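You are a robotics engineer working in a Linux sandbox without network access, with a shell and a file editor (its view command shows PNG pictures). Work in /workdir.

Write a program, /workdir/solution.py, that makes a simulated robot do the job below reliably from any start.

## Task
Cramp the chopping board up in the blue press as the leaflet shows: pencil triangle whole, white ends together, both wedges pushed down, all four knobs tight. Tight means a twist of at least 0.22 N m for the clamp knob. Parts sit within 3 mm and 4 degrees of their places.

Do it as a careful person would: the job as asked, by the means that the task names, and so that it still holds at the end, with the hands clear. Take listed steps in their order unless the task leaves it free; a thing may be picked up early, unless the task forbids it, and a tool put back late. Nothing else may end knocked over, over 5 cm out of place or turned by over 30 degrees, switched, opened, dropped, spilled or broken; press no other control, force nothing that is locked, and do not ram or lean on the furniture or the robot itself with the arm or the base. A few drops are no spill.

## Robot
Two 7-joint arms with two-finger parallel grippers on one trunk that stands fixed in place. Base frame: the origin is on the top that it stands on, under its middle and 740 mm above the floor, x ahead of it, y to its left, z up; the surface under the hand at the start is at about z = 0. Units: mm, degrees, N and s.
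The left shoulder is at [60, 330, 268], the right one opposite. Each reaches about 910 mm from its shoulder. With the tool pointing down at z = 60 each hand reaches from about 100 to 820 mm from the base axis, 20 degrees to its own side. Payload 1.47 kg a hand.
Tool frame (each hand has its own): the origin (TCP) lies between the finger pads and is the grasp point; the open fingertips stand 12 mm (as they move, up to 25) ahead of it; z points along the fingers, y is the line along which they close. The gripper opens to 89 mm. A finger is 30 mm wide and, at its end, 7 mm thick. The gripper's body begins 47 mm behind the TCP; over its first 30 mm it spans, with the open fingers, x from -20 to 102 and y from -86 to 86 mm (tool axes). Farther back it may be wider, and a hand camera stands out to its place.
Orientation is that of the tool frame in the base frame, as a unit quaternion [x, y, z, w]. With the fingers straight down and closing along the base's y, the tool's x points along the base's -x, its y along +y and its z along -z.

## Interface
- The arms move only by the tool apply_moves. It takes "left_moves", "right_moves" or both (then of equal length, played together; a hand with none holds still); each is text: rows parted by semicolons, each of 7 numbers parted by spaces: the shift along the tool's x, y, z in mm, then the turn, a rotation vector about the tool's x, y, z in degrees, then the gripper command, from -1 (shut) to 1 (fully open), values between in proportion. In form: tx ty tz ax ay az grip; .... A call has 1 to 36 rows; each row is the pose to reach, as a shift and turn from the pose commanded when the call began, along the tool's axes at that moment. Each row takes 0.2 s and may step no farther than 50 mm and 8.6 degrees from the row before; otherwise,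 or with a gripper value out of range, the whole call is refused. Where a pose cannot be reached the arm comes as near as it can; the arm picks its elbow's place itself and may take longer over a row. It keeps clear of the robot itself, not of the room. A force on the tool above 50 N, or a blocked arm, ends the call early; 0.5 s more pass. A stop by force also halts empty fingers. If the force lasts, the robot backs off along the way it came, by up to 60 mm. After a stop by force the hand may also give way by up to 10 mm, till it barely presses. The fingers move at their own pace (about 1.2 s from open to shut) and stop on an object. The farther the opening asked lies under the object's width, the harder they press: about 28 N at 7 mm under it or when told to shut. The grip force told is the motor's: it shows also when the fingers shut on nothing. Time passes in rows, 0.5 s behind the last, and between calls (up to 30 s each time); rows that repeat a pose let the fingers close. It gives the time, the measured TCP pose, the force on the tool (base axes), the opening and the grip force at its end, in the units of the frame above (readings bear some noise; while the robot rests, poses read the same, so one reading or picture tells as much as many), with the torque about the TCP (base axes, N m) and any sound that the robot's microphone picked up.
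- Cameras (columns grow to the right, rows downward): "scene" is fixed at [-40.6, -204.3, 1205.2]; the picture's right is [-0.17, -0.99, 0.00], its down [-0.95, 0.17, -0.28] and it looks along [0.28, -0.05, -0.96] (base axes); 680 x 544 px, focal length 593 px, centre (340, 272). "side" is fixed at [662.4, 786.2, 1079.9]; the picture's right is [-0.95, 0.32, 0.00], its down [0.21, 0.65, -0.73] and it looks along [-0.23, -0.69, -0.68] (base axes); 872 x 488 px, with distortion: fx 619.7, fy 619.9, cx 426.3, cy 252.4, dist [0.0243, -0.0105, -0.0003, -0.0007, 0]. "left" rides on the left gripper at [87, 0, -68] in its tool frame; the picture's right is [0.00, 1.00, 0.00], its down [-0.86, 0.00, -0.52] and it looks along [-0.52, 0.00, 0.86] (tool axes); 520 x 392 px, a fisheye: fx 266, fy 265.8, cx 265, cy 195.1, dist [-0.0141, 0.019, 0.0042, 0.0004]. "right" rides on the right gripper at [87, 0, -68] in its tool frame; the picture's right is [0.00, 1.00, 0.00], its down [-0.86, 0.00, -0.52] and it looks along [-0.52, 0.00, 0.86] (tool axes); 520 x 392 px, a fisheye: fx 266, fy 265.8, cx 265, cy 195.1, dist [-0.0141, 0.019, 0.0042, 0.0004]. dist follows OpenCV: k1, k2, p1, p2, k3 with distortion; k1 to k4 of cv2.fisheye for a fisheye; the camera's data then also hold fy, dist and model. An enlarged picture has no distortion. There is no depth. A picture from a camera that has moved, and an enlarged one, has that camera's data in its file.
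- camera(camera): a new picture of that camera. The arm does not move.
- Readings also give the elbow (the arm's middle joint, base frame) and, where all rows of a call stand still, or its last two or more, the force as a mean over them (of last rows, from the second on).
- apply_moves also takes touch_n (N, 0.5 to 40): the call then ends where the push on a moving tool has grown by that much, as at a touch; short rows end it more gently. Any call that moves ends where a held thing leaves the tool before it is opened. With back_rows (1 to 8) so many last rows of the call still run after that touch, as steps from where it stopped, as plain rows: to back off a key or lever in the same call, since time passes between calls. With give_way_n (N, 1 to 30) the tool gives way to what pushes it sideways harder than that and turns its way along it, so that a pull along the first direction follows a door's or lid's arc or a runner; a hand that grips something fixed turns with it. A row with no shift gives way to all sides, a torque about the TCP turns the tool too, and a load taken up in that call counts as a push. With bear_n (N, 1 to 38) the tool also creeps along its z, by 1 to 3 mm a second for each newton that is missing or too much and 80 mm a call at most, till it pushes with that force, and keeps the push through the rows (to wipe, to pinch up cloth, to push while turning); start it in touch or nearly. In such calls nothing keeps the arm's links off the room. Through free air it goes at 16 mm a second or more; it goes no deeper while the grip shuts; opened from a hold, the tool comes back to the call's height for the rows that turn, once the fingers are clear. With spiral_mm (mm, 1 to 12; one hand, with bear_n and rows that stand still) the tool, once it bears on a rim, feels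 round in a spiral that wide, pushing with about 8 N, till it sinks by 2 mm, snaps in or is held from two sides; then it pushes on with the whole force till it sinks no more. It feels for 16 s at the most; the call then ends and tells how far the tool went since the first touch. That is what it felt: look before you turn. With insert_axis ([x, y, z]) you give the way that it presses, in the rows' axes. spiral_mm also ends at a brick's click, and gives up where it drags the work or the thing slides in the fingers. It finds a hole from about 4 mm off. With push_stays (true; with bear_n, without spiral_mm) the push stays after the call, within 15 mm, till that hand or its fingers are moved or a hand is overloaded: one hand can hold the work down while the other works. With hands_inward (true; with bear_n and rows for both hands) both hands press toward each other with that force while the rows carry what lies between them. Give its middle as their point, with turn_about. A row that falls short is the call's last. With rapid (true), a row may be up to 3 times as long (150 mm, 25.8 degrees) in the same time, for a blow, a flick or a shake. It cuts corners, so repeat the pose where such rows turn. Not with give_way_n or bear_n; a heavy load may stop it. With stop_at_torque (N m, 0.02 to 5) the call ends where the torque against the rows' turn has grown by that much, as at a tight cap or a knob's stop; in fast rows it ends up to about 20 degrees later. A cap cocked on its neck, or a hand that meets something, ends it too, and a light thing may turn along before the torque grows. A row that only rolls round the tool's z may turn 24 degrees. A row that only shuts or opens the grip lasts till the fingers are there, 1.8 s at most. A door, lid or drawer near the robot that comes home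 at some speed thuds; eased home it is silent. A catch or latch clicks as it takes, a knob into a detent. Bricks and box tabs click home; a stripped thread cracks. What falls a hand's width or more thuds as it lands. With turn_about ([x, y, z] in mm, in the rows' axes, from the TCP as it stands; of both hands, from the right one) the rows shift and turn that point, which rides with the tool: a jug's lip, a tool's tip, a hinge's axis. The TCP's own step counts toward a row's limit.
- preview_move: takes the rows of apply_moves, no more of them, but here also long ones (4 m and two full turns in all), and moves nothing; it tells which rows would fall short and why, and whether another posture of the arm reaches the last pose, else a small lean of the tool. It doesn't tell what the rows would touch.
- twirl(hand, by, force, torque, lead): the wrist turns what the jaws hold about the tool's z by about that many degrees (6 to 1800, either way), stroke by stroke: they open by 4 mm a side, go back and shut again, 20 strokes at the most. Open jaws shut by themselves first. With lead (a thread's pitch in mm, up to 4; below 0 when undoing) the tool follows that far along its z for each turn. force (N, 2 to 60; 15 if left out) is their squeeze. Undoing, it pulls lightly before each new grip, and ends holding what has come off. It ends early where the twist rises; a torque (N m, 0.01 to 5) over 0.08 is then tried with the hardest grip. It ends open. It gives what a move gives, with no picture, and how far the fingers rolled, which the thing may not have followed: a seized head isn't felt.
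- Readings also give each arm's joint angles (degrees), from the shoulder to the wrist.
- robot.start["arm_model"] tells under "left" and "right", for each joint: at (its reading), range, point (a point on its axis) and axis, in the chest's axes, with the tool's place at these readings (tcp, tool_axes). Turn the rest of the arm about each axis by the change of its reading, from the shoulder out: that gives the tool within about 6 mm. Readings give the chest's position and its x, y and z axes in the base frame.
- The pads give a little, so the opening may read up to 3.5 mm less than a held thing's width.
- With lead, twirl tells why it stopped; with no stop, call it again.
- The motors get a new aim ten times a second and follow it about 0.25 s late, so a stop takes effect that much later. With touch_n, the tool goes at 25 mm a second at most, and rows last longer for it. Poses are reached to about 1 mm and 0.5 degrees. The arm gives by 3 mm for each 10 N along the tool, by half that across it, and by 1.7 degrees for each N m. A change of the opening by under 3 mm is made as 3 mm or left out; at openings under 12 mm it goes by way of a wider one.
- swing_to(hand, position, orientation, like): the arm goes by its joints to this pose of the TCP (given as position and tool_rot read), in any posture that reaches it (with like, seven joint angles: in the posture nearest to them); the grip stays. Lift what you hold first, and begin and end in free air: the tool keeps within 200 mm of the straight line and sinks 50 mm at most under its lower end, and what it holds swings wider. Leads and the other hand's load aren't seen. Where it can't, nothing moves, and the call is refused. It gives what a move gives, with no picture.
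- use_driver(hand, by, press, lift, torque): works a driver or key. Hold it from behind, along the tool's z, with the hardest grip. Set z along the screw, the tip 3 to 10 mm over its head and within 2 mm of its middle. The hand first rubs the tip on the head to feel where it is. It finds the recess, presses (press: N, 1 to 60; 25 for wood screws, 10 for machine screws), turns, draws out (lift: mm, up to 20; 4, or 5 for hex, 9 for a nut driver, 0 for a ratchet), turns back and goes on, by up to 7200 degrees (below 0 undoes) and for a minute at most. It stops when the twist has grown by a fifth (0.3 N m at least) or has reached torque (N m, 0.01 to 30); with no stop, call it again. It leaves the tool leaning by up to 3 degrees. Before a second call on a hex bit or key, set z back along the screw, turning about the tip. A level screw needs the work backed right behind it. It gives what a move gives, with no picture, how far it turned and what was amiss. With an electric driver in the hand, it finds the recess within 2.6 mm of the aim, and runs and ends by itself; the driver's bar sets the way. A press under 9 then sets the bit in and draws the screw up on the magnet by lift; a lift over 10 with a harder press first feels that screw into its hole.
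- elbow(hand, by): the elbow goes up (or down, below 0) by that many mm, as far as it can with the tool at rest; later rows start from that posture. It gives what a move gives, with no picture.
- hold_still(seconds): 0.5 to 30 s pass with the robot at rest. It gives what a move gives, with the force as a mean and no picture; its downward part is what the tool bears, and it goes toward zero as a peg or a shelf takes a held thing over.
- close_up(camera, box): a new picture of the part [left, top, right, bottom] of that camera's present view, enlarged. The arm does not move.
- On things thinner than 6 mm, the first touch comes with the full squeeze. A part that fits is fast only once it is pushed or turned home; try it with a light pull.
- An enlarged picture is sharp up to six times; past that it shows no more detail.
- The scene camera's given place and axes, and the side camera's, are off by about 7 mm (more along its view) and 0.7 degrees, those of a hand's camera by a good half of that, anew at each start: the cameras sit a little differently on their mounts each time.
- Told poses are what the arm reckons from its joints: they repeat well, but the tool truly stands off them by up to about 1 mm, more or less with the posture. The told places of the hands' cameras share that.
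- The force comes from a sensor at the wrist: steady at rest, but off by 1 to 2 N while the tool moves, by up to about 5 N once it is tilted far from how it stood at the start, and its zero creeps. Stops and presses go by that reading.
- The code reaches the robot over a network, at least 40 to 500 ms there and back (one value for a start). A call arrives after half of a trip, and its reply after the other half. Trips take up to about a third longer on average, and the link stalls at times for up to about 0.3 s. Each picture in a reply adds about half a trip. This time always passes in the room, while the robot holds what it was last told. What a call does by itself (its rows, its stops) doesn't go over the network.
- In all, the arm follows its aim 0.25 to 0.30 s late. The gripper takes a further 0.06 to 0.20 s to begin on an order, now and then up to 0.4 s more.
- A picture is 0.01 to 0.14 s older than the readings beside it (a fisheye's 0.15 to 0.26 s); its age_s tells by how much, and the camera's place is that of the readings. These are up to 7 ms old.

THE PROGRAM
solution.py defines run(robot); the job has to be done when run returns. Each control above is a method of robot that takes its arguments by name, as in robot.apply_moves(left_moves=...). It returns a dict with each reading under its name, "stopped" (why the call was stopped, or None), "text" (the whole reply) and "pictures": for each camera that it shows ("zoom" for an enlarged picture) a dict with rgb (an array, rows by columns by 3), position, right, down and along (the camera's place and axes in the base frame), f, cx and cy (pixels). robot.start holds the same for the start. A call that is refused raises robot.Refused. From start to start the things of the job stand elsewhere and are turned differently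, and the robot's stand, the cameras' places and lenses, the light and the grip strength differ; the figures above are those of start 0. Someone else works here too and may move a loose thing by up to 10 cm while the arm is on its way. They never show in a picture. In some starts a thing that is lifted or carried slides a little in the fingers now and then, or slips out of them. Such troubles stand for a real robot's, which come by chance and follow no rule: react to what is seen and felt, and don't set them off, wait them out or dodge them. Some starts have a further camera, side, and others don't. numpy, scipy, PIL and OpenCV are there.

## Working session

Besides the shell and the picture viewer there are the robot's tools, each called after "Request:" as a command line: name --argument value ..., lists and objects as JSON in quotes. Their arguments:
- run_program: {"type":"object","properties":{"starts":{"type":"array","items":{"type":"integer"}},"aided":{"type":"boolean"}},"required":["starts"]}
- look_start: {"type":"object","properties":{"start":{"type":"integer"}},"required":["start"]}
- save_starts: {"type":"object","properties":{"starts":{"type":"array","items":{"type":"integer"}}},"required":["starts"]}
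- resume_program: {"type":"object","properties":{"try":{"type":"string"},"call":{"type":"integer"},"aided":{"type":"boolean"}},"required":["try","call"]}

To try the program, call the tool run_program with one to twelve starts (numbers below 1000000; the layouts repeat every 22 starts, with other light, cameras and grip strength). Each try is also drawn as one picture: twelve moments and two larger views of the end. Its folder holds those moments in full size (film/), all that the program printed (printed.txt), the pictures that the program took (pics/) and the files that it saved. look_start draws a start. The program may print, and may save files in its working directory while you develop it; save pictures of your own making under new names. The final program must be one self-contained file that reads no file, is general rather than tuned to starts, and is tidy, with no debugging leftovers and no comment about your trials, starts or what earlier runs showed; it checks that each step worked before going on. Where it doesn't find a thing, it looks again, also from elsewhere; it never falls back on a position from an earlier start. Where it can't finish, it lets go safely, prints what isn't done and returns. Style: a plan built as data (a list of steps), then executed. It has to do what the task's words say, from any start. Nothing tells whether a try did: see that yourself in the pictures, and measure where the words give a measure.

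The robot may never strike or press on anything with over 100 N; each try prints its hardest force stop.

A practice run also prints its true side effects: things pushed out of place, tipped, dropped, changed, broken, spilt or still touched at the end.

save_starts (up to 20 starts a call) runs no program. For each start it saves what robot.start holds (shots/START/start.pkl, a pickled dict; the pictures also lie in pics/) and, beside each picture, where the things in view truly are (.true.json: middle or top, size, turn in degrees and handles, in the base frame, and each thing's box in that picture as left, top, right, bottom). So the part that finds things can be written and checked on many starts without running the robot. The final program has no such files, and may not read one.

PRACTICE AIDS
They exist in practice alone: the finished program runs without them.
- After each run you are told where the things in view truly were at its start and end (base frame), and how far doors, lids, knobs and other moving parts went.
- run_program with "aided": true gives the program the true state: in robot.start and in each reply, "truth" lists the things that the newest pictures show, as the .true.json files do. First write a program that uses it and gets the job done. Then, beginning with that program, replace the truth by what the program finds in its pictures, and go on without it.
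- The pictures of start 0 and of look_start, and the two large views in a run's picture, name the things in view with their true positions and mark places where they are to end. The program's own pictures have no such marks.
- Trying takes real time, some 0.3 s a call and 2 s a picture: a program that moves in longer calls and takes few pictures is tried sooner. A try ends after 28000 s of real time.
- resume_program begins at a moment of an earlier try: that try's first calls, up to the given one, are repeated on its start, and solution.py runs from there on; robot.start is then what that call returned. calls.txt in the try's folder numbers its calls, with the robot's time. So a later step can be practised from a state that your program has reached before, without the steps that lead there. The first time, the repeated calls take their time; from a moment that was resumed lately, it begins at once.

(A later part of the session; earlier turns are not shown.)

```bash
cd /workdir; cat src/d_arm.py
```

```text
# ---------------------------------------------------------------- an arm

WIDE_OPEN = 89.0
SHOULDER_HEIGHT, WRIST_BACK, WRIST_OUT = 268.0, 247.0, 76.0
FOLDED, STRETCHED, MOST_TWIST = 132.0, 642.0, 160.0
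CARRY_HEIGHT = 130.0
PARKING_BEARINGS = {"left": 105.0, "right": -55.0}
CAMERA = np.array([87.0, 0.0, -68.0])


class Arm:
    """One arm with its gripper and camera, and what it holds."""

    def __init__(self, robot, side, bench):
        self.robot, self.side, self.bench = robot, side, bench
        self.base, self.eye = ARM_BASES[side], Eye()
        self.handed = 1 if side == "right" else -1
        self.other_shoulder = SHOULDERS["left" if side == "right" else "right"]
        self.held = self.hold = self.held_width = None
        self.missed, self.astray = [], False
        self.read(robot.start)
        self.opening = self.width

    def read(self, reply):
        def reading(name):
            return np.array(reply[f"{self.side}_{name}"], float)
        self.tool = pose(reading("position"), Rotation.from_quat(reading("tool_rot")).as_rotvec(degrees=True))
        self.force, self.moment, self.joints = reading("force"), reading("moment"), reading("joint angles")
        self.elbow = reading("elbow")
        self.width, self.stopped = float(reading("gripper_width")), reply["stopped"] or ""
        if self.held and self.width < self.held_width - 5:
            part, self.held = self.held, None
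            part.last_seen = self.held_at()
            raise Trouble(f"the {part.name} slipped out of the fingers")

    # -- reach and room

    def polar(self, tool):
        """A tool pose as radius, bearing, height, twist and two angles of lean."""
        offset = tool[:2, 3] - self.base
        bearing = np.degrees(np.arctan2(offset[1], offset[0]))
        local = flat(yaw=-bearing) @ tool @ DOWN
        lean = unit(np.cross((0, 0, 1), local[:3, 2])) * tilt_of(local)
        return np.array([norm(offset), bearing, tool[2, 3], yaw_of(turned(*-lean) @ local), lean[0], lean[1]])

    def from_polar(self, radius, bearing, height, twist, *lean):
        return flat(*self.base, 0, bearing) @ pose((radius, 0, height), (*lean, 0)) @ flat(yaw=twist) @ DOWN

    def slack(self, tool):
        """How far the wrist is from being too near and from being too far; a leaning hand needs more of both."""
        wrist = backed(tool, WRIST_BACK)[:3, 3]
        out = norm(wrist[:2] - self.base) - WRIST_OUT
        stretch = np.hypot(out, wrist[2] - SHOULDER_HEIGHT)
        return np.array([min(out - 20, stretch - FOLDED), STRETCHED - stretch]) - 45 * (tilt_of(tool @ DOWN) > 30)

    def reaches(self, tool):
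        twist, _, inward = self.polar(tool)[3:]
        return (self.slack(tool).min() >= 0 and inward > -28
                and abs(twist) <= MOST_TWIST + 0.5 - 32 * (tilt_of(tool @ DOWN) > 30)
                and not any(norm(way[:2, 3]) < 25 and abs(way[2, 3]) < 150 and np.trace(way[:3, :3]) > 2.75
                            for way in (inv(goal) @ tool for goal in self.missed)))

    def obstacles(self, part):
        return self.bench.near(part.at, part.shape.radius + 330, part) + [self.other_shoulder]

    def room(self, tool, enough, hold=None, part=None):
        """How much room the hand has at that pose, with what it holds."""
        part, hold = part or self.held, self.hold if hold is None else hold
        points = hand_points(tool, part.shape.size[1] if part else self.opening)
        if part:
            points = np.vstack([points, moved(tool @ hold, part.shape.points)])
        return min(clearance(points, self.bench.things(part) + [self.other_shoulder], enough), points[:, 2].min())

    # -- moving

    def order(self, control, **details):
        try:
            self.read(control(**details))
        except self.robot.Refused as refusal:
            raise Trouble(f"the {self.side} arm refused a move: {refusal}") from refusal

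    def play(self, rows, **options):
        """Sends rows of shift and turn; tells whether one of the options ended them early."""
        grip = np.clip(2 * self.opening / WIDE_OPEN - 1, -1, 1)
        text = "; ".join(" ".join(f"{value:.3f}" for value in (*row, grip)) for row in rows)
        self.order(self.robot.apply_moves, **{f"{self.side}_moves": text}, **options)
        if self.stopped and not options:
            raise Trouble(f"the {self.side} arm was stopped: {self.stopped}")
        return bool(self.stopped)

    def follow(self, poses, rest=2, **options):
        for start in range(0, len(poses), 20):
            ways = [inv(self.tool) @ goal for goal in poses[start:start + 20]]
            if self.play([(*way[:3, 3], *turn_of(way)) for way in self.line(np.eye(4), ways[0], 48, 8.4) + ways[1:]
                          + ways[-1:] * rest], **options):
                return True
            short = inv(self.tool) @ poses[start + len(ways) - 1]
            if not options and (norm(short[:3, 3]) > 15 or norm(turn_of(short)) > 6):
                self.astray = True
                raise Trouble(f"the {self.side} arm fell short of its aim")
        return False

    @staticmethod
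    def line(first, last, step, turn=7.5):
        way = inv(first) @ last
        count = int(max(norm(way[:3, 3]) / step, norm(turn_of(way)) / turn)) + 1
        return [between(first, last, (k + 1) / count) for k in range(count)]

    def move(self, goal, step=30):
        self.follow(self.line(self.tool, goal, step))

    def feel(self, goal, force, step=3):
        """Goes toward the goal slowly; tells whether it touched something on the way."""
        return self.follow(self.line(self.tool, goal, step), touch_n=force)

    def shift(self, way):
        self.play([(*way @ self.tool[:3, :3], 0, 0, 0)] * 2)

    def press(self, goal, most, patience=0, along=(0, 0, -1)):
        """Pushes straight to the goal with that force at most, making up for how the arm gives; then eases off."""
        aim, unloaded, stalls, along = self.tool[:3, 3].copy(), self.force, 0, np.array(along)
        for _ in range(50):
            way, force = goal[:3, 3] - self.tool[:3, 3], self.force - unloaded
            left, push = way @ along, -force @ along
            stalls += push > most
            if left < 0.4 or stalls > patience:
                break
            ahead = 0 if push > most else np.clip(left, 1.4, 2.5 if push < most - 8 else 1.4)
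            step = 0.7 * (way - left * along) + 0.2 * (force + push * along) + ahead * along
            self.shift(step)
            aim += step
        self.shift(self.tool[:3, 3] - aim)

    def lift(self, by):
        self.move(raised(self.tool, by), 15)

    def arc(self, start, end, height, bulge):
        """A way round the arm's base, no lower than that height, as a list of poses."""
        start, end = start.copy(), end.copy()
        start[2], end[2] = max(start[2], height), max(end[2], height)
        change = end - start
        length = norm([abs(change[0]) + 3 * abs(bulge), np.radians(change[1]) * max(start[0], end[0]), change[2]])
        count = int(max(length / 38, np.hypot(change[1] + change[3], norm(change[4:]) + 0.5 * abs(change[1])) / 7)) + 1
        poses = []
        for share in np.linspace(0, 1, count + 1):
            radius, *rest = start + share * change
            radius += bulge * np.sin(np.pi * share)
            while self.slack(self.from_polar(radius, *rest))[1] < 0 and radius > min(start[0], end[0]):
                radius = max(radius - 8, min(start[0], end[0]))
            poses.append(self.from_polar(radius, *rest))
        return poses

    def raise_elbow(self):
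        """Lifts the elbow when it has drifted aside from the line between the shoulder and the wrist."""
        x, y = unit(backed(self.tool, WRIST_BACK)[:2, 3] - self.base)
        if abs((self.elbow[:2] - self.base) @ (-y, x)) > 75:
            self.order(self.robot.elbow, hand=self.side, by=250)

    def high_pose(self):
        """A pose high above the bench, near the hand's bearing, at which the arm can change its posture."""
        _, bearing, _, twist = self.polar(self.tool)[:4]
        return self.from_polar(520, self.handed * min(self.handed * bearing, 55), 360, np.clip(twist, -120, 120), 0, 0)

    def unwind(self, high):
        """Swings the arm, whose upper arm twists as it moves about, to that pose in its plain posture."""
        _, bearing, _, twist = self.handed * self.polar(high)[:4]
        self.order(self.robot.swing_to, hand=self.side, position=high[:3, 3].tolist(),
                   orientation=Rotation.from_matrix(high[:3, :3]).as_quat().tolist(),
                   like=[bearing, 9, 0, 84, 0, 87, -twist])
        self.astray = False

    def travel(self, goal, lowest=CARRY_HEIGHT):
        """Goes to the goal through free air; a goal that the empty hand misses is not chosen again."""
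        missed = self.missed
        self.missed = missed if self.held else missed + [goal]
        self.go_round(goal, lowest)
        self.missed = missed
        if abs(self.joints[2]) > 75:
            high = self.high_pose()
            self.go_round(high, CARRY_HEIGHT)
            self.unwind(high)
            self.go_round(goal, lowest)

    def go_round(self, goal, lowest):
        """Goes up, round and down to the goal, on the lowest way that has room."""
        self.raise_elbow()
        start, end = self.polar(self.tool), self.polar(goal)
        wound = -self.handed * self.joints[6]
        start[3] = wound + wrapped(start[3] - wound)
        best, way, given = 1.0, None, None
        for height, bulge in itertools.product((lowest, 170, 230, 340), (0, 70, -70, 150)):
            poses = self.arc(start, end, height, bulge)
            if bulge >= 0 or min(self.slack(tool)[0] for tool in poses) > 48:
                first, *rooms, last = (self.room(tool, 16) for tool in poses)
                given = given or (first, last)
                room = min([16, *rooms] + [room for room, least in zip((first, last), given) if room < least - 1])
                if room > best + 0.5:
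                    best, way = room, poses
                if room >= 16:
                    break
        if way is None:
            raise Trouble(f"the {self.side} arm has no clear way")
        stops = [self.tool] + way + [goal]
        self.follow([tool for first, last in zip(stops, stops[1:]) if not np.allclose(first, last, atol=0.02)
                     for tool in self.line(first, last, 45)] or [goal])
        self.raise_elbow()

    def retreat(self):
        """Gets the hand up and away from the work, with empty fingers opened first."""
        if not self.held and self.width > self.opening + 5:
            self.grip(self.width + 7)
        if not self.held and tilt_of(self.tool @ DOWN) > 30:
            self.move(backed(self.tool, 60), 15)
        if self.tool[2, 3] < CARRY_HEIGHT + 25:
            self.lift(CARRY_HEIGHT + 30 - self.tool[2, 3])
        if self.astray:
            self.go_round(self.high_pose(), CARRY_HEIGHT)
            self.astray = False

    def clear_of(self, tool):
        """The nearest pose with room: above that one with a part in hand, else back along the fingers."""
        poses = [raised(tool, by) if self.held else backed(tool, by) for by in range(14, 150, 8)]
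        return max(poses, key=lambda near: self.room(near, 14))

    def park(self):
        parked = self.from_polar(420, PARKING_BEARINGS[self.side], 360, 0, 0, 0)
        if norm(self.tool[:3, 3] - parked[:3, 3]) > 20:
            self.travel(parked)

    def grip(self, opening):
        self.opening = opening
        self.play([np.zeros(6)])

    def let_go(self, margin):
        part, self.held = self.held, None
        part.put(self.tool @ self.hold)
        self.grip(min(self.width + margin, WIDE_OPEN))

    def roll(self, angle, step, **options):
        count = int(abs(angle) / step - 1e-6) + 1
        return self.play([(0, 0, 0, 0, 0, angle * (k + 1) / count) for k in range(count)], **options)

    def bear(self, force, seconds=0.6, **options):
        return self.play([np.zeros(6)] * round(5 * seconds), bear_n=force, **options)

    # -- looking

    def look(self):
        picture = self.robot.camera(camera=self.side)["pictures"][self.side]
        return View(picture, self.eye, self.tool, self.width)

    @staticmethod
    def viewpoint(x, y, height, yaw, pitch):
        """The tool pose that puts the camera at that place."""
        return flat(x, y, height, yaw) @ DOWN @ turned(y=pitch) @ pose(-CAMERA)

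    def look_at(self, point, yaw, height=230):
        """Takes a picture from above that point, or from as near to that as the arm can."""
        self.opening = WIDE_OPEN
        inward = unit(self.base - point[:2])
        for back, up, turn in itertools.product((0, 50, -50, 110, -110, 180, 250), (0, 70, 150), (0, 180, 90, -90)):
            tool = self.viewpoint(*(point[:2] + back * inward), height + up, yaw + turn, 20)
            if self.reaches(tool) and self.room(tool, 20) >= 20:
                self.travel(tool)
                return self.look()
        raise Trouble(f"the {self.side} hand can't look there")

    def check_hold(self):
        """Sees how the held part lies in the fingers now."""
        view, pads = self.look(), pose((0, 0, fingertip(self.width) - 6))

        def refit(hold):
            def placing(values, _):
                return self.tool @ pads @ pose(values[:3], (0, values[3], values[4])) @ inv(pads) @ hold
            fit = align(self.held.shape, [view], placing, (1, 0.3, 2, 1.5, 0.3), (6, 4, 3, 2, 1.5, 1.5))
            return fit.support, inv(self.tool) @ placing(fit.values, view)
        support, hold = refit(self.hold)
        if support < 0.65:
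            slides = [pose((dx, 0, dz)) @ pads @ turned(y=pitch) @ inv(pads) @ self.hold
                      for dx, dz, pitch in itertools.product((-7, 0, 7), (0, 6), (-8, 0, 8))]
            support, hold = max([(support + 0.12, hold)] + [refit(slid) for slid in slides], key=lambda found: found[0])
        if support < 0.5:
            raise Trouble(f"the {self.held.name} is not seen in the fingers")
        self.hold = hold

    def carrying(self, at):
        """The tool pose that puts the held part at that pose."""
        return at @ inv(self.hold)

    def held_at(self):
        return self.tool @ self.hold
```

```bash
cd /workdir; cat src/a_geo.py; cat src/c_bench.py
```

```text
"""Cramps the chopping board up in the blue press, as the leaflet shows.

Both hand cameras survey the bench and are calibrated on the press. PLAN, at the
end of the file, lists the leaflet's steps; each step fetches its part, looks at
how it lies in the fingers, puts it in place by touch and checks the result.
Units are mm, degrees and N. Poses are 4 x 4 matrices. The press's frame has x
toward its back fence and y toward its side fence, with the origin on the bench.
"""
import itertools
from collections import namedtuple

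import cv2
import numpy as np
from numpy.linalg import inv, norm
from scipy.spatial.transform import Rotation


class Trouble(Exception):
    """Something did not work, so that the step has to be tried again."""


def attempt(action, *subjects, **details):
    """Runs the action; tells whether it went through."""
    try:
        action(*subjects, **details)
        return True
    except Trouble as trouble:
        print(trouble)
        return False


# ---------------------------------------------------------------- geometry

def pose(shift=(0, 0, 0), turn=(0, 0, 0)):
    matrix = np.eye(4)
    matrix[:3, :3] = cv2.Rodrigues(np.radians(np.array(turn, float)))[0]
    matrix[:3, 3] = shift
    return matrix


def flat(x=0.0, y=0.0, z=0.0, yaw=0.0):
    return pose((x, y, z), (0, 0, yaw))


def turned(x=0.0, y=0.0, z=0.0):
    return pose(turn=(x, y, z))


FLIPPED = DOWN = turned(x=180)


def moved(matrix, points):
    return np.asarray(points, float) @ matrix[:3, :3].T + matrix[:3, 3]


def turn_of(matrix):
    return Rotation.from_matrix(matrix[:3, :3]).as_rotvec(degrees=True)


def yaw_of(matrix):
    return np.degrees(np.arctan2(matrix[1, 0], matrix[0, 0]))


def raised(matrix, by):
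    return flat(z=by) @ matrix


def backed(tool, by):
    return tool @ flat(z=-by)


def between(first, last, share):
    way = inv(first) @ last
    return first @ pose(share * way[:3, 3], share * turn_of(way))


def tilt_of(matrix):
    return np.degrees(np.arccos(np.clip(matrix[2, 2], -1, 1)))


def unit(vectors):
    return vectors / (norm(vectors, axis=-1, keepdims=True) + 1e-12)


def wrapped(angle):
    return (angle + 180) % 360 - 180


def ramp(value, low, high):
    return np.clip((value - low) / (high - low), 0, 1)


def block(x, y, z, top_x=None, top_y=None):
    """The two end faces of a box, or of a tapered one."""
    def face(xs, ys, height):
        (x0, x1), (y0, y1) = sorted(xs), sorted(ys)
        return [(x0, y0, height), (x1, y0, height), (x1, y1, height), (x0, y1, height)]
    return np.array([face(x, y, z[0]), face(top_x or x, top_y or y, z[1])], float)


def centred(length, width, height):
    return block((-length / 2, length / 2), (-width / 2, width / 2), (-height / 2, height / 2))


def post(x, y, radius, z, sides=8):
    """The two end faces of an upright cylinder."""
    angles = np.arange(sides) * 2 * np.pi / sides
    return np.array([[(x + radius * np.cos(a), y + radius * np.sin(a), h) for a in angles] for h in z])


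class Shape:
    """A body made of convex prisms, with its planes, edges and points on its skin."""

    def __init__(self, prisms, spacing=7.0):
        self.prisms = prisms
        self.corners = np.concatenate([prism.reshape(-1, 3) for prism in prisms])
        self.size = np.ptp(self.corners, axis=0)
        self.radius = norm(self.corners, axis=1).max()
        self.planes, edges, skin = [], [], []
        for low, top in prisms:
            n = len(low)
            faces = [np.array([low[i], low[(i + 1) % n], top[(i + 1) % n], top[i]]) for i in range(n)] + [low, top]
            middle = (low.mean(0) + top.mean(0)) / 2
            normals = unit(np.array([np.cross(f[2] - f[0], f[3] - f[1]) for f in faces]))
            normals *= np.sign([normal @ (f.mean(0) - middle) for normal, f in zip(normals, faces)])[:, None]
            self.planes.append((normals, np.array([normal @ f[0] for normal, f in zip(normals, faces)])))
            for i in range(n):
                edges += [(low[i], low[(i + 1) % n], normals[i], normals[n]),
                          (top[i], top[(i + 1) % n], normals[i], normals[n + 1]),
                          (low[i], top[i], normals[i], normals[i - 1])]
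            for face, normal in zip(faces, normals):
                quads = [face] if len(face) == 4 else [
                    (face[i], face[(i + 1) % n], face.mean(0), face.mean(0)) for i in range(n)]
                for a, b, c, d in quads:
                    s, t = (np.linspace(0, 1, int(norm(side) / spacing) + 2) for side in (b - a, d - a))
                    s, t = (grid.reshape(-1, 1) for grid in np.meshgrid(s, t))
                    points = (1 - t) * (a + s * (b - a)) + t * (d + s * (c - d))
                    skin.append(np.hstack([points, np.tile(normal, (len(points), 1))]))
        self.edges = np.array(edges)
        self.skin, self.skin_normals = np.hsplit(np.concatenate(skin), 2)
        self.points = np.unique(self.skin.round(2), axis=0)
        first, last, normal_a, normal_b = self.edges.transpose(1, 0, 2)
        lengths = norm(last - first, axis=1)
        counts = np.int32(np.ceil(lengths / max(self.radius / 5, 10)))
        edge = np.repeat(np.arange(len(counts)), counts)
        share = np.concatenate([(np.arange(count) + 0.5) / count for count in counts])[:, None]
        self.edge_spots = (first[edge] + share * (last - first)[edge], unit(last - first)[edge],
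                           normal_a[edge], normal_b[edge], np.float32(lengths / counts)[edge])

    def distance(self, points):
        """How far points stay from the body at least; below zero inside."""
        return np.min([(points @ normals.T - offsets).max(-1) for normals, offsets in self.planes], axis=0)

    def hides(self, points, eye):
        hidden = np.zeros(len(points), bool)
        for normals, offsets in self.planes:
            rate = (eye - points) @ normals.T
            share = (offsets - 0.3 - points @ normals.T) / np.where(np.abs(rate) < 1e-9, 1e-9, rate)
            enters = np.where(rate <= -1e-9, share, 0).max(1).clip(0)
            hidden |= enters < np.where(rate > -1e-9, share, 1).min(1).clip(None, 1)
        return hidden


class Thing:
    """A shape somewhere on the bench."""

    def __init__(self, name, kind, shape, at=None):
        self.name, self.kind, self.shape, self.at = name, kind, shape, at
        self.last_seen = self.place = self.height = None

    def lose(self):
        if self.at is not None:
            self.last_seen, self.at = self.at, None

    def put(self, at):
        """Notes where it is; strips and bars are the same either way up."""
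        self.at = at @ FLIPPED if self.kind in ("strip", "bar") and at[2, 2] < 0 else at

    def distance(self, points):
        return self.shape.distance(moved(inv(self.at), points))

    def top(self):
        return moved(self.at, self.shape.corners)[:, 2].max()


# ---------------------------------------------------------------- the things of the job

RAIL_TOP, BOARD_TOP, BAR_TOP, STUD_TOP = 30.0, 50.0, 72.0, 82.0
SIDE_FENCE, BACK_FENCE, STUD_X, STUD_Y = 142.0, 111.0, 75.0, 172.0
WEDGE_SLOPE = np.degrees(np.arctan(5 / 60))
STAVE_WIDTHS = (34, 44, 38, 46, 36, 42)
STRIP_WIDTH = 16
STAVE_PLACES = SIDE_FENCE - STRIP_WIDTH - np.cumsum(STAVE_WIDTHS) + np.array(STAVE_WIDTHS) / 2
PENCIL_TRIANGLE = np.array([(-52, 111), (52, 111), (0, -101)], float)

PRESS = Shape([block((-109.5, 124.5), (-194.5, 194.5), (0, 12)),
               block((60, 90), (-190, 190), (12, RAIL_TOP)),
               block((-90, -60), (-190, 190), (12, RAIL_TOP)),
               block((-105, 105), (SIDE_FENCE, 158), (12, 46)),
               block((BACK_FENCE, 124.5), (-110, 120), (12, 44)),
               block((-56, 56), (-185, -136.5), (12, 48), top_y=(-185, -142.5))]
              + [post(x, y, 3.8, (RAIL_TOP, STUD_TOP)) for x in (-STUD_X, STUD_X) for y in (-STUD_Y, STUD_Y)], 15)
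LEAFLET = Shape([block((0, 200), (-210, 210), (0, 262), top_x=(138, 146))], 40)
SHEET = Shape([block((0, 2), (-210, 210), (0, 262), top_x=(139, 141))], 40)
RACK = Shape([block((-25, 25), ys, (0, 28)) for ys in ((-42, -28.5), (-16.5, 16.5), (28.5, 42))], 10)
STRIP = Shape([centred(200, STRIP_WIDTH, 18)])
BAR = Shape([centred(380, 28, 22)])
WEDGE = Shape([block((-4, 4), (-15, 15), (-30, 30), top_x=(-9, 9))], 5)
KNOB = Shape([post(0, 0, 9.6, (-15, 0), 12), post(0, 0, 17, (0, 13), 16)], 6)
STAVES = [Shape([centred(220, width, 20)]) for width in STAVE_WIDTHS]

ARM_BASES = {"left": np.array([60.0, 330.0]), "right": np.array([60.0, -330.0])}
COLUMNS = [Thing("column", "robot", Shape([post(0, 0, radius, (0, height), 12)], 200), flat(x, y))
           for (x, y), radius, height in [(ARM_BASES["left"], 68, 340), (ARM_BASES["right"], 68, 340),
                                          ((0, 0), 70, 340)]]
SHOULDERS = {side: Thing("shoulder", "robot", Shape([post(0, 0, 120, (170, 600), 12)], 200), flat(*base))
             for side, base in ARM_BASES.items()}


def fingertip(opening):
    """How far the fingertips stand ahead of the tool's origin."""
    return float(np.interp(opening, (0, 10, 18, 28, 35, 45, 55, 70, 89),
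                           (24.5, 25.1, 25.4, 25.2, 24.7, 23.7, 22, 18.8, 12.5)))


Gripper = namedtuple("Gripper", "fingers points")
GRIPPERS = {}
GRIPPER_BODY = Shape([block((-38, 38), (-53, 53), (-47, -130)), block((20, 106), (-40, 40), (-50, -92)),
                      block((-60, -30), (-35, 35), (-85, -130)), post(0, 0, 55, (-130, -270))], 22)

WRIST = Shape([post(0, 0, 95, (-175, -320))], 40)


def gripper(opening):
    """The hand's shape at this opening, in the tool's frame."""
    opening = round(opening)
    if opening not in GRIPPERS:
        tip, prisms = fingertip(opening), []
        for side in (-1, 1):
            def span(inner, outer):
                return side * (opening / 2 + inner), side * (opening / 2 + outer)
            prisms += [block((-15, 15), span(0, 7), (tip, tip - 5.5)),
                       block((-15, 15), span(0, 12.5), (tip - 5.5, tip - 36)),
                       block((-17, 17), span(0, 14), (tip - 36, tip - 64), top_y=span(-8, 42))]
        fingers = Shape(prisms, 8)
        GRIPPERS[opening] = Gripper(fingers, np.vstack([fingers.points, GRIPPER_BODY.points]))
    return GRIPPERS[opening]


def hand_points(tool, opening):
    """Points on the hand at that pose; where it leans far, on the wrist too."""
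    points = gripper(opening).points
    return moved(tool, np.vstack([points, WRIST.points]) if tilt_of(tool @ DOWN) > 30 else points)


def clearance(points, things, enough=30.0):
    """The least distance between the points and the things, up to what is enough."""
    low, high, least = points.min(0), points.max(0), enough
    for thing in things:
        corners = moved(thing.at, thing.shape.corners)
        near, far = corners.min(0) - least - 0.1, corners.max(0) + least + 0.1
        if least > 0 and ((high < near) | (low > far)).any():
            continue
        near, far = np.minimum(near, corners.min(0)), np.maximum(far, corners.max(0))
        close = points[((points > near) & (points < far)).all(1)]
        if len(close):
            least = min(least, thing.distance(close).min())
    return least


# ---------------------------------------------------------------- the bench

WHOLE_AREA = ((0, 800), (-1000, 450))
GOOD_FIT = 0.52


def around(point, reach):
    return tuple((value - reach, value + reach) for value in point[:2])


class Bench:
    """Where the press, the leaflet, the rack and the parts are, as far as they have been seen."""

    def __init__(self):
        self.press = Thing("press", "press", PRESS)
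        self.leaflet = Thing("leaflet", "leaflet", LEAFLET)
        self.rack = Thing("rack", "rack", RACK)
        self.staves = [Thing(f"stave {k + 1}", "stave", shape) for k, shape in enumerate(STAVES)]
        self.parts = self.staves + [
            Thing(kind, kind, shape) for kind, shape, count in
            (("strip", STRIP, 2), ("wedge", WEDGE, 2), ("bar", BAR, 2), ("knob", KNOB, 4)) for _ in range(count)]
        self.border = None

    def things(self, without=None):
        return [thing for thing in [self.press, self.leaflet, self.rack] + COLUMNS + self.parts
                if thing.at is not None and thing is not without]

    def near(self, at, reach, without=None):
        return [thing for thing in self.things(without)
                if norm(thing.at[:2, 3] - at[:2, 3]) < reach + thing.shape.radius]

    def find_press(self, views):
        image = plan_view("press", views, WHOLE_AREA, 20)
        score, x, y, yaw = spot(image, WHOLE_AREA, rectangle(*PRESS.size[:2]), np.arange(-90, 90, 2), 1, (99, 99))[0]
        if score < 0.5:
            raise Trouble("the press is not in sight")
        self.press.at, _ = settle(PRESS, flat(x, y, 0, yaw) @ flat(-7.5), views, (9, 7, 5, 3, 2))

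    def find_leaflet(self, views):
        foot = [((3, 25), (-205, 205), 1.0), ((-25, -3), (-205, 205), -0.6),
                ((-5, 8), (220, 240), -0.2), ((-5, 8), (-240, -220), -0.2)]
        image = plan_view("leaflet", views, WHOLE_AREA, 0, [self.press])
        score, x, y, yaw = spot(image, WHOLE_AREA, foot, np.arange(-60, 61, 2), 1, (99, 99))[0]
        if score < 0.3:
            raise Trouble("the leaflet is not in sight")
        self.leaflet.at, _ = settle(SHEET, flat(x, y, 0, yaw), views, (9, 7, 5, 3, 2))

    def find_rack(self, views):
        slots = [((-24, 24), (side * 17.5, side * 27.5), 0.5) for side in (-1, 1)]
        teeth = [((-24, 24), (-15, 15), -0.5), ((-24, 24), (30, 41), -0.25), ((-24, 24), (-41, -30), -0.25)]
        pattern = [(xs, sorted(ys), weight) for xs, ys, weight in slots + teeth]
        image = plan_view("rack", views, WHOLE_AREA, 28, [self.press, self.leaflet])
        best = GOOD_FIT
        for score, x, y, yaw in spot(image, WHOLE_AREA, pattern, np.arange(0, 180, 10), 4, (30, 30)):
            at, fit = settle(RACK, flat(x, y, 0, yaw), views, (3, 2, 1.5))
            if score > 0.3 and fit.support > best:
                best, self.rack.at = fit.support, at

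    def judge(self, part, at, views, spans=(5, 3, 2, 1.5), free=False):
        """Fits the part near that pose; returns a score, the pose, and the share of it that is in sight."""
        blockers = self.near(at, part.shape.radius + 120, part)
        at, fit = settle(part.shape, at, views, spans, blockers, free)
        may_glare = part.kind == "knob" and at[2, 2] < -0.9
        score = fit.support * ramp(likeness(part.kind, part.shape, at, views, blockers) or 0, -0.8 * may_glare, 0.8)
        better = by_holes(at, views) if part.kind == "bar" and abs(at[2, 2]) > 0.9999 else at
        return (0.3 * score, at, fit.seen) if better is None else (score, better, fit.seen)

    def fits_in(self, part, at):
        core = moved(at, 0.5 * part.shape.points)
        return clearance(core, self.near(at, part.shape.radius, part), 1) > 0

    def recognise(self, staves, at, views):
        """Tells by its pencil marks which of the staves lies there, and which way round."""
        scores = pencil_match(at, views)
        k, way = np.unravel_index(scores.argmax(), scores.shape)
        stave = self.staves[k] if scores.max() > 0.65 and self.staves[k] in staves else None
        return stave, at @ flat(yaw=180 * way)

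    def confirm(self, part, view):
        """Tells whether the part is there; a stave that seems to lie face up has to show its marks."""
        if part.kind == "stave" and part.at is not None and tilt_of(part.at) < 30:
            stave, part.at = self.recognise([part], part.at, [view])
            if stave is None:
                part.lose()
        return part.at is not None

    def sightings(self, parts, views, area):
        """Places where one of these parts of a kind may be standing on the bench, as (score, part, pose)."""
        first = parts[0]
        length, width, height = first.shape.size
        long, resting = length > 100, flat(z=-first.shape.corners[:, 2].min())
        width = 40 if len(parts) > 1 and first.kind == "stave" else width + 2
        image = plan_view(first.kind, views, area, (0.9 if long else 0.75) * height, [self.press, self.leaflet])
        peaks = spot(image, area, rectangle(max(length, 28), width), np.arange(0, 180, 3 if long else 30),
                     2 + sum(part.kind == first.kind for part in self.parts),
                     (max(0.6 * length, 33), max(0.8 * width, 20)))
        found = []
        for (score, x, y, yaw), turn in itertools.product(peaks, range(0, 180, 45) if first.kind == "wedge" else [0]):
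            part, at = first, flat(x, y, 0, yaw + turn) @ resting
            if score < 0.25 or not self.fits_in(part, at):
                continue
            if first.kind == "stave":
                part, at = self.recognise(parts, settle(STAVES[2], at, views, (5, 3))[0], views)
            if part:
                score, at, seen = self.judge(part, at, views, (7, 5, 3, 2, 1.5))
                found.append((score * ramp(seen, 0.2, 0.6), part, at))
        return sorted(found, key=lambda sighting: -sighting[0])

    def find_parts(self, parts, views, area):
        """Looks for those of the parts that are missing, standing on the bench as usual."""
        for kind in dict.fromkeys(part.kind for part in parts):
            missing = [part for part in parts if part.kind == kind and part.at is None]
            for score, seen_part, at in self.sightings(missing, views, area) if missing else ():
                part = next((part for part in missing if part.at is None and part.shape is seen_part.shape), None)
                if score > GOOD_FIT and part and self.fits_in(part, at):
                    part.at = at

    def find_fallen(self, part, views, area):
        """Poses that a part may have, however it lies, as (score, pose) with the likeliest first."""
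        found, middle = [], flat(*np.mean(area, axis=1))
        guesses = hunt(part, views, area, self.near(middle, np.ptp(area, axis=1).max(), part))
        if part.last_seen is not None and norm((part.last_seen - self.press.at)[:2, 3]) < 200:
            guesses += [(raised(part.last_seen, height - part.last_seen[2, 3]), True) for height in range(52, 100, 7)]
        for at, leans in guesses:
            score, at, seen = self.judge(part, at, views, (3, 2, 1.5, 1), leans)
            if part.kind == "stave":
                faces = sorted((at, at @ FLIPPED), key=lambda face: face[2, 2])
                stave, at = next((known for known in (self.recognise(self.staves, face, views) for face in faces)
                                  if known[0]), (part, faces[0]))
                score *= stave is part
            if self.fits_in(part, at):
                found.append((score * ramp(seen, 0.2, 0.6) - 0.06 * leans, at))
        return sorted(found, key=lambda sighting: -sighting[0])

    def stray_patches(self, kind, views):
        """Points on the bench where a small patch shows that kind's colour and nothing is known to lie."""
        image = plan_view(kind, views, WHOLE_AREA, 15, [self.press, self.leaflet] + COLUMNS)
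        wide = cv2.morphologyEx(cv2.blur(image, (3, 3)), cv2.MORPH_OPEN, np.ones((23, 23), np.uint8))
        image -= cv2.dilate(np.maximum(3 * wide, relief(self.things(), WHOLE_AREA)), np.ones((9, 9), np.uint8))
        patches = spot(image.clip(0), WHOLE_AREA, [((-15, 15), (-15, 15), 1)], [0], 5, (120, 120))
        return [np.array([x, y, 15]) for score, x, y, _ in patches if score > 0.08]

    def refresh(self, view):
        """Follows the loose parts that this view shows well; one that is gone is sought nearby."""
        gone = []
        for part in self.parts:
            if part.at is not None and part.place is None and norm(part.at[:3, 3] - view.at[:3, 3]) < 400:
                score, at, seen = self.judge(part, part.at, [view])
                in_doubt = seen > 0.75 and score < 0.88 and part.kind in ("stave", "strip")
                for slide in (-30, -15, 15, 30) if in_doubt else ():
                    other = self.judge(part, part.at @ flat(slide), [view])
                    if other[0] > score + 0.05 and other[2] > 0.75:
                        score, at, seen = other
                if seen > 0.75 and score > GOOD_FIT:
                    part.at = at
                elif seen > 0.6 and score < 0.8 * GOOD_FIT:
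                    gone.append(part)
        for part in gone:
            part.lose()
        for part in gone:
            self.find_parts([part], [view], around(part.last_seen[:3, 3], 130 + part.shape.radius))

    def mark_border(self):
        """Notes the part of the bench that the things take up: anywhere in it a part can be put down."""
        corners = [moved(thing.at, thing.shape.corners)[:, :2]
                   for thing in self.parts + [self.press] if thing.at is not None]
        self.border = cv2.convexHull(np.float32(np.concatenate(corners)))

    def inside(self, point):
        """How far the point lies within the border."""
        return cv2.pointPolygonTest(self.border, (float(point[0]), float(point[1])), True)

    def free_places(self, part, resting, room):
        """Poses of the part, resting so on the bench with that much room around it, the nearest first."""
        points = np.stack(np.meshgrid(*(np.arange(*span, 25) for span in WHOLE_AREA)), -1).reshape(-1, 2)
        for x, y in points[np.argsort(norm(points - part.last_seen[:2, 3], axis=1))]:
            things = self.near(flat(x, y), part.shape.radius + room, part)
            if self.inside((x, y)) > 25 and clearance(np.array([(x, y, 8)]), things, room + 8) >= room + 8:
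                for yaw in range(0, 360, 45 if room > 20 else 15):
                    at = flat(x, y, 0, yaw) @ resting
                    if (min(map(self.inside, moved(at, part.shape.corners))) > 0
                            and clearance(moved(at, part.shape.points), things, room) >= room):
                        yield at
```

```bash
cd /workdir; ls runs | tail -14; ls runs/034_start32; cat log.sh; grep -n -i "wedge" runs/034_start32/printed.txt | head -20; cat dev/hooks.py
```

```text
032_start3
032_start6
032_start9
033_start2
034_start23
034_start26
034_start28
034_start31
034_start32
034_start39
034_start40
034_start41
034_start46
034_start57
calls.txt
film
film.png
pics
printed.txt
solution.py
states.txt
#!/bin/bash
# log.sh RUNDIR [from-pattern] [to-pattern]
grep -v '^$' /workdir/runs/$1/printed.txt | cut -c1-${W:-210} | sed -n "/${2:-.}/,/${3:-^END}/p"
43:    press(314.9,-268.4,0.0 y-0.0 t0.0)    leaflet(593.5,-323.8,0.0 y2.8 t0.0)    rack(490.1,25.6,0.0 y0.3 t0.0)    column(60.0,330.0,0.0 y0.0 t0.0)    column(60.0,-330.0,0.0 y0.0 t0.0)    column(0.0,0.0,0.0 y0.0 t0.0)    stave 1(210.8,-596.3,10.0 y9.3 t0.0)    stave 2(297.6,-31.0,10.0 y-166.9 t0.0)    stave 3(331.5,-511.6,10.0 y-176.9 t0.0)    stave 4(264.1,150.8,10.0 y16.5 t0.0)    stave 5(292.6,-672.0,10.0 y175.9 t0.0)    stave 6(295.9,54.5,10.0 y0.4 t0.0)    strip(508.9,-172.9,9.0 y94.7 t0.0)    strip(489.4,-487.6,9.0 y86.1 t0.0)    wedge(602.4,59.5,30.0 y68.9 t0.0)    wedge(492.1,175.5,30.0 y132.0 t0.0)    bar(289.8,-758.7,11.0 y6.8 t0.0)    bar(449.5,293.2,11.0 y175.4 t0.0)    knob(499.1,-345.8,15.0 y30.8 t0.0)    knob(533.0,-648.6,15.0 y-2.4 t0.0)    knob(408.4,-581.3,15.0 y1.6 t0.0)    knob(415.6,222.8,15.0 y2.0 t0.0)
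310:#268 t550 ===== 10 drive the back wedge {'x': 34} real627
311:#268 t550 >> fetch(wedge)
314:#270   locate(right wedge(492.1,175.5,30.0 y132.0 t0.0) 132.03) -> True wedge(491.4,176.3,30.0 y132.2 t0.0)
315:#270 t554 >> pick_up(right wedge(491.4,176.3,30.0 y132.2 t0.0) G[5.8 (491.4,176.3,67.1 y132.2 t0.0) o50])
339:#295 t594 ===== 11 drive the front wedge {'x': -34} real686
340:#295 t594 >> fetch(wedge)
343:#298   locate(right wedge(602.4,59.5,30.0 y68.9 t0.0) 68.94) -> True wedge(601.7,60.3,30.0 y68.2 t0.0)
344:#298 t601 >> pick_up(right wedge(601.7,60.3,30.0 y68.2 t0.0) G[5.9 (601.7,60.3,67.1 y68.2 t0.0) o50])
365:#320 t637 ===== 12 push both wedges down {} real741
366:#320 t637 >> push_down(wedge(280.9,-404.9,50.9 y-90.0 t4.8))
377:#331   push_down(wedge(280.9,-404.9,50.9 y-90.0 t4.8)) -> -0.71 
381:#335   inspect(wedge(280.9,-404.9,50.9 y-90.0 t4.8) (-34.0,-136.5,50.9 y-90.0 t4.8) 0.35) -> None [-0.8 -0.7  0.   0. ] sup 1.00 1.00 0.79 0.76 0.35 0.41 0.36
382:#335 t665 >> push_down(wedge(348.9,-404.9,50.9 y-90.0 t4.8))
396:#350   push_down(wedge(348.9,-404.9,50.9 y-90.0 t4.8)) -> -2.71 
399:#352   inspect(wedge(348.9,-404.9,50.9 y-90.0 t4.8) (34.0,-136.5,50.9 y-90.0 t4.8) 0.35) -> None [ 0.2 -1.   0.   0. ] sup 1.00 1.00 0.62 0.79 0.45 0.37 0.37
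400:#352 t695 >> push_down(wedge(280.0,-405.6,50.9 y-90.1 t4.8))
406:#359   push_down(wedge(280.0,-405.6,50.9 y-90.1 t4.8)) -> -0.71 
407:#359 t710 >> push_down(wedge(349.0,-405.9,50.9 y-90.0 t4.8))
412:#365   push_down(wedge(349.0,-405.9,50.9 y-90.0 t4.8)) -> -2.31 


# ================= dev hooks
import time as _time, functools as _ft, traceback as _tb, pickle as _pk
np.set_printoptions(precision=1, suppress=True, linewidth=200)
_S = dict(calls=0, pics=0, t=0, depth=0, job=None)
def _p(at):
    return 'None' if at is None else f"({at[0,3]:.1f},{at[1,3]:.1f},{at[2,3]:.1f} y{yaw_of(at):.1f} t{min(tilt_of(at),180-tilt_of(at)):.1f})"
def _s(v):
    if isinstance(v, np.ndarray) and v.shape == (4, 4): return _p(v)
    if isinstance(v, Thing): return v.name + _p(v.at)
    if isinstance(v, Arm): return v.side
    if isinstance(v, Grasp): return f"G[{v.score:.1f} {_p(v.tool)} o{v.opening:.0f}]"
    if isinstance(v, Fit): return f"Fit[s{v.support:.2f} seen{v.seen:.2f} {np.round(v.values,1)}]"
    if isinstance(v, (float, np.floating)): return f"{v:.2f}"
    if isinstance(v, (Job, Bench, View, Eye, Shape)) or callable(v): return ''
    if isinstance(v, (list, tuple)): return '[' + ','.join(_s(x) for x in v[:5]).strip(',') + ']'
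    return str(v)
def _trace(owner, name, after=None, enter=False):
    f = getattr(owner, name, None) if owner else globals().get(name)
    if f is None: return
    static = owner and isinstance(owner.__dict__.get(name), staticmethod)
    @_ft.wraps(f)
    def g(*a, **k):
        head = name + '(' + ' '.join(x for x in [_s(v) for v in a] + [f'{n}={_s(v)}' for n, v in k.items()] if x) + ')'
        if enter: print(f"#{_S['calls']} t{_S['t']:.0f} >> {head}")
        r = f(*a, **k)
        if not enter or r is not None: print(f"#{_S['calls']}   {head} -> {_s(r)} {after(*a) if after else ''}")
        return r
    if owner: setattr(owner, name, staticmethod(g) if static else g)
    else: globals()[name] = g
def _st(a, *_):
    s = f"| {_p(a.tool)} f{a.force} m{np.round(a.moment*100).astype(int)} w{a.width}"
    if a.held is not None: s += ' part' + _p(inv(a.bench.press.at) @ a.tool @ a.hold)
    return s + (' STOP:' + a.stopped[:90] if a.stopped and 'as was asked' not in a.stopped else '')
for _n in ('feel', 'bear', 'roll', 'grip', 'shift'): _trace(Arm, _n, _st)
_trace(Arm, 'travel', lambda a, g, *_: f"err{a.tool[:3,3]-g[:3,3]} q{a.joints.round()}")
_trace(Arm, 'unwind', lambda a, *_: str(a.joints.round()))
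_trace(Arm, 'look', lambda a: f"pic{_S['pics']}")
_trace(Arm, 'check_hold', lambda a: 'hold' + _p(a.hold) + str(turn_of(DOWN @ a.hold).round(1)))
for _n in ('fetch', 'search', 'put_aside', 'recover', 'lower_onto_rails', 'shove', 'push_down', 'wind', 'rearrange', 'over_studs', 'slide_wedge', 'drag', 'loosen', 'search_near', 'spare_place'): _trace(Job, _n, enter=True)
_trace(Job, 'locate', lambda j, a, p, *_: _s(p)); _trace(Job, 'inspect', lambda j, p, place, *_: str(np.array(j.offset(p, place))) + ' sup ' + ' '.join(f'{v:.2f}' for v in _S.pop('sup', [])))
_trace(Bench, 'find_fallen')
for _n in ('pick_up', 'set_down'): _trace(None, _n, enter=True)
_trace(None, 'calibrate')
_trace(Thing, 'lose')
_align = align
def align(*a, **k):
    r = _align(*a, **k)
    import sys
    who = sys._getframe(1).f_code.co_name, sys._getframe(2).f_code.co_name
    if who[0] == 'refit' and who[1] == 'check_hold' : print('      ', who[1], _s(r))
    if 'inspect' in who: _S.setdefault('sup', []).append(r.support)
    return r
class _Robot:
    def __init__(s, r): s.r = r; s.start = r.start; s.Refused = r.Refused
    def __getattr__(s, n):
        def f(*a, **k):
            _S['calls'] += 1
            r = getattr(s.r, n)(*a, **k)
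            _S['t'] = r.get('time', _S['t']) or _S['t']; _S['pics'] += len(r.get('pictures') or {})
            if 'crack' in r['text']: print('!!SOUND crack')
            if n in ('elbow', 'swing_to'): print('   ', n, k, r.get(k['hand'] + '_joint angles'))
            return r
        return f
def _dump(job):
    import json
    def r(a): return None if a is None else np.round(a, 5).tolist()
    b = job.bench
    return json.dumps(dict(things=[(r(t.at), r(t.place), r(t.last_seen), getattr(t, 'height', None)) for t in [b.press, b.leaflet, b.rack] + b.parts],
        border=r(b.border), eyes=[(r(a.eye.mount), r(a.eye.tint)) for a in job.arms.values()]))
def _load(job, text):
    import json
    d = json.loads(text); b = job.bench
    def r(a): return None if a is None else np.array(a)
    for t, (at, place, seen, h) in zip([b.press, b.leaflet, b.rack] + b.parts, d['things']):
        t.at, t.place, t.last_seen, t.height = r(at), r(place), r(seen), h
        if seen is not None and t.last_seen.shape == (3,): t.last_seen = flat(*seen)
    b.border = np.float32(d['border'])
    for a, (m, t) in zip(job.arms.values(), d['eyes']): a.eye.mount, a.eye.tint, a.eye.calibrated = r(m), r(t), True
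def _wrapstep(n, st):
    def skill(job, **k):
        _S['job'] = job
        if _S.get('state'): _load(job, _S.pop('state'))
        if n and _S.get('step') != n:
            with open('states.txt', 'a') as f: f.write(f"{n} {_S['calls']} {_dump(job)}\n")
        _S['step'] = n
        print(f"#{_S['calls']} t{_S['t']:.0f} ===== {n} {st.what} {k} real{_time.time()-_S['t0']:.0f}")
        st.skill(job, **k)
        if st.skill.__name__ == 'survey':
            for t in job.bench.things(): print('   ', _s(t), end='')
            print('\n    missing', [p.name for p in job.bench.parts if p.at is None])
    return Step(st.what, skill, st.details)
PLAN = [_wrapstep(n, st) for n, st in enumerate(PLAN)]
_attempt = attempt
def attempt(action, *a, **k):
    def act():
        try: action(*a, **k)
        except Trouble: print('!!TROUBLE', end=' '); raise
    return _attempt(act)
_run = run
def run(robot):
    _S['t0'] = _time.time()
    try: _run(_Robot(robot))
    except Exception: print('!!CRASH', _tb.format_exc())
    print(f"END calls {_S['calls']} pics {_S['pics']} t{_S['t']} real{_time.time()-_S['t0']:.0f}")
    print('\n' * 3000)
```

```bash
cd /workdir; cat dev/t_plan.py; W=170 ./log.sh runs/034_start57 2>/dev/null | grep -n -B3 -A6 '!!' | head -120
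```

```text
import sys,json,time,pickle,numpy as np
src=''.join(open(f'/workdir/src/{f}.py').read() for f in 'a_geo b_see b_see2 c_bench d_arm e_job'.split())
exec(src)
T=json.load(open('/workdir/truth.json'))
class R:
    Refused=KeyError
    start=pickle.load(open('/workdir/shots/0/start.pkl','rb'))
def play(self,rows,**o):
    r=rows[-1]; self.tool=self.tool@pose(r[:3],r[3:]); self.stopped=''
    self.width=max(self.opening,getattr(self,'stop',0)); self.joints[6]=-self.handed*self.polar(self.tool)[3]
    return False
Arm.play=play; Arm.raise_elbow=lambda s:None; Arm.look=lambda s:None; Arm.check_hold=lambda s:None
Arm.bear=lambda s,*a,**k:False
Bench.refresh=lambda s,v:None; Bench.confirm=lambda s,p,v:p.at is not None
_pick=pick_up
def pick_up(arm,part,grasp):
    arm.stop=grasp.width; _pick(arm,part,grasp)
_let=Arm.let_go
def let_go(s,m): s.stop=0; _let(s,m)
Arm.let_go=let_go
def search(s,part): part.at=getattr(part,'dragged',None) if getattr(part,'dragged',None) is not None else part.last_seen
Job.search=search
log=[]
for n in ('rearrange','loosen'):
    def w(f,n):
        def g(s,p,*a): log.append(f'{n}:{p.name}({p.at[0,3]:.0f},{p.at[1,3]:.0f})'); return f(s,p,*a)
        return g
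    setattr(Job,n,w(getattr(Job,n),n))
def build(s):
    job=Job(R); b=job.bench
    ends={'0':(265,-270)}
    true=json.load(open(f'/workdir/dev/press.json'))[str(s)]
    b.press.at=flat(*true); b.leaflet.at=b.press.at@flat(270,10); b.rack.at=b.press.at@flat(178,290)
    for t in T[str(s)]:
        kind={'marked stave':'stave','green packing strip':'strip','clamping bar':'bar','red wedge':'wedge','clamp knob':'knob'}.get(t['name'])
        if not kind: continue
        p=next(p for p in b.parts if p.kind==kind and p.at is None and (kind!='stave' or p.shape.size[1]==t['size'][0]))
        p.at=flat(*t['centre'],t['yaw']+(90 if kind in ('stave','strip') else 0))
    b.mark_border(); return job
def trial(s,seed,reach):
    rng=np.random.default_rng(seed); job=build(s); b=job.bench; log.clear()
    for step in PLAN:
        d=step.details; n=step.skill.__name__
        if n=='lay': name,g=d['name'],dict(depth=d['depth'])
        elif n=='wedge': name,g='wedge',{}
        elif n=='bar': name,g='bar',dict(pitch=d['pitch'])
        elif n=='start_knob': name,g='knob',{}
        else: continue
        part=job.choose(name,**g)
        for _ in range(30 if reach else 0):
            a=rng.uniform(0,7); at=flat(*(rng.uniform(30,reach)*np.array([np.cos(a),np.sin(a)])))@part.at@flat(yaw=rng.uniform(-15,15))
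            if clearance(moved(at,part.shape.points),b.things(part),5)>=5 and moved(at,part.shape.corners)[:,0].min()>40:
                part.at=at; break
        place={'lay':lambda:flat(0,d['y'],40),'wedge':lambda:flat(d['x'],-134,51,-90),'bar':lambda:flat(d['x'],0,61,-90),'start_knob':lambda:flat(d['x'],d['y'],87)}[n]()
        def act():
            job.fetch(name,**g); arm=job.arm
            if n=='start_knob':
                tw,lim=job.on_stud(d['x'],d['y'],STUD_TOP); arm.travel(raised(tw(lim),25))
            else: arm.travel(arm.carrying(b.press.at@flat(z=70 if n=='lay' else 45)@place))
            arm.held=None; arm.stop=0; job.done(part,place)
        for k in range(5):
            try:
                if k: job.recover()
                act(); break
            except Trouble as t: log.append(f'!{t}[{name} {None if part.at is None else part.at[:2,3].round()}]')
        else: log.append('FAILED'); break
    print(s,seed,log,flush=True)
if __name__=='__main__':
    reach=float(sys.argv[1])
    for s in eval(sys.argv[2]): trial(s,s+int(sys.argv[3]),reach)
```

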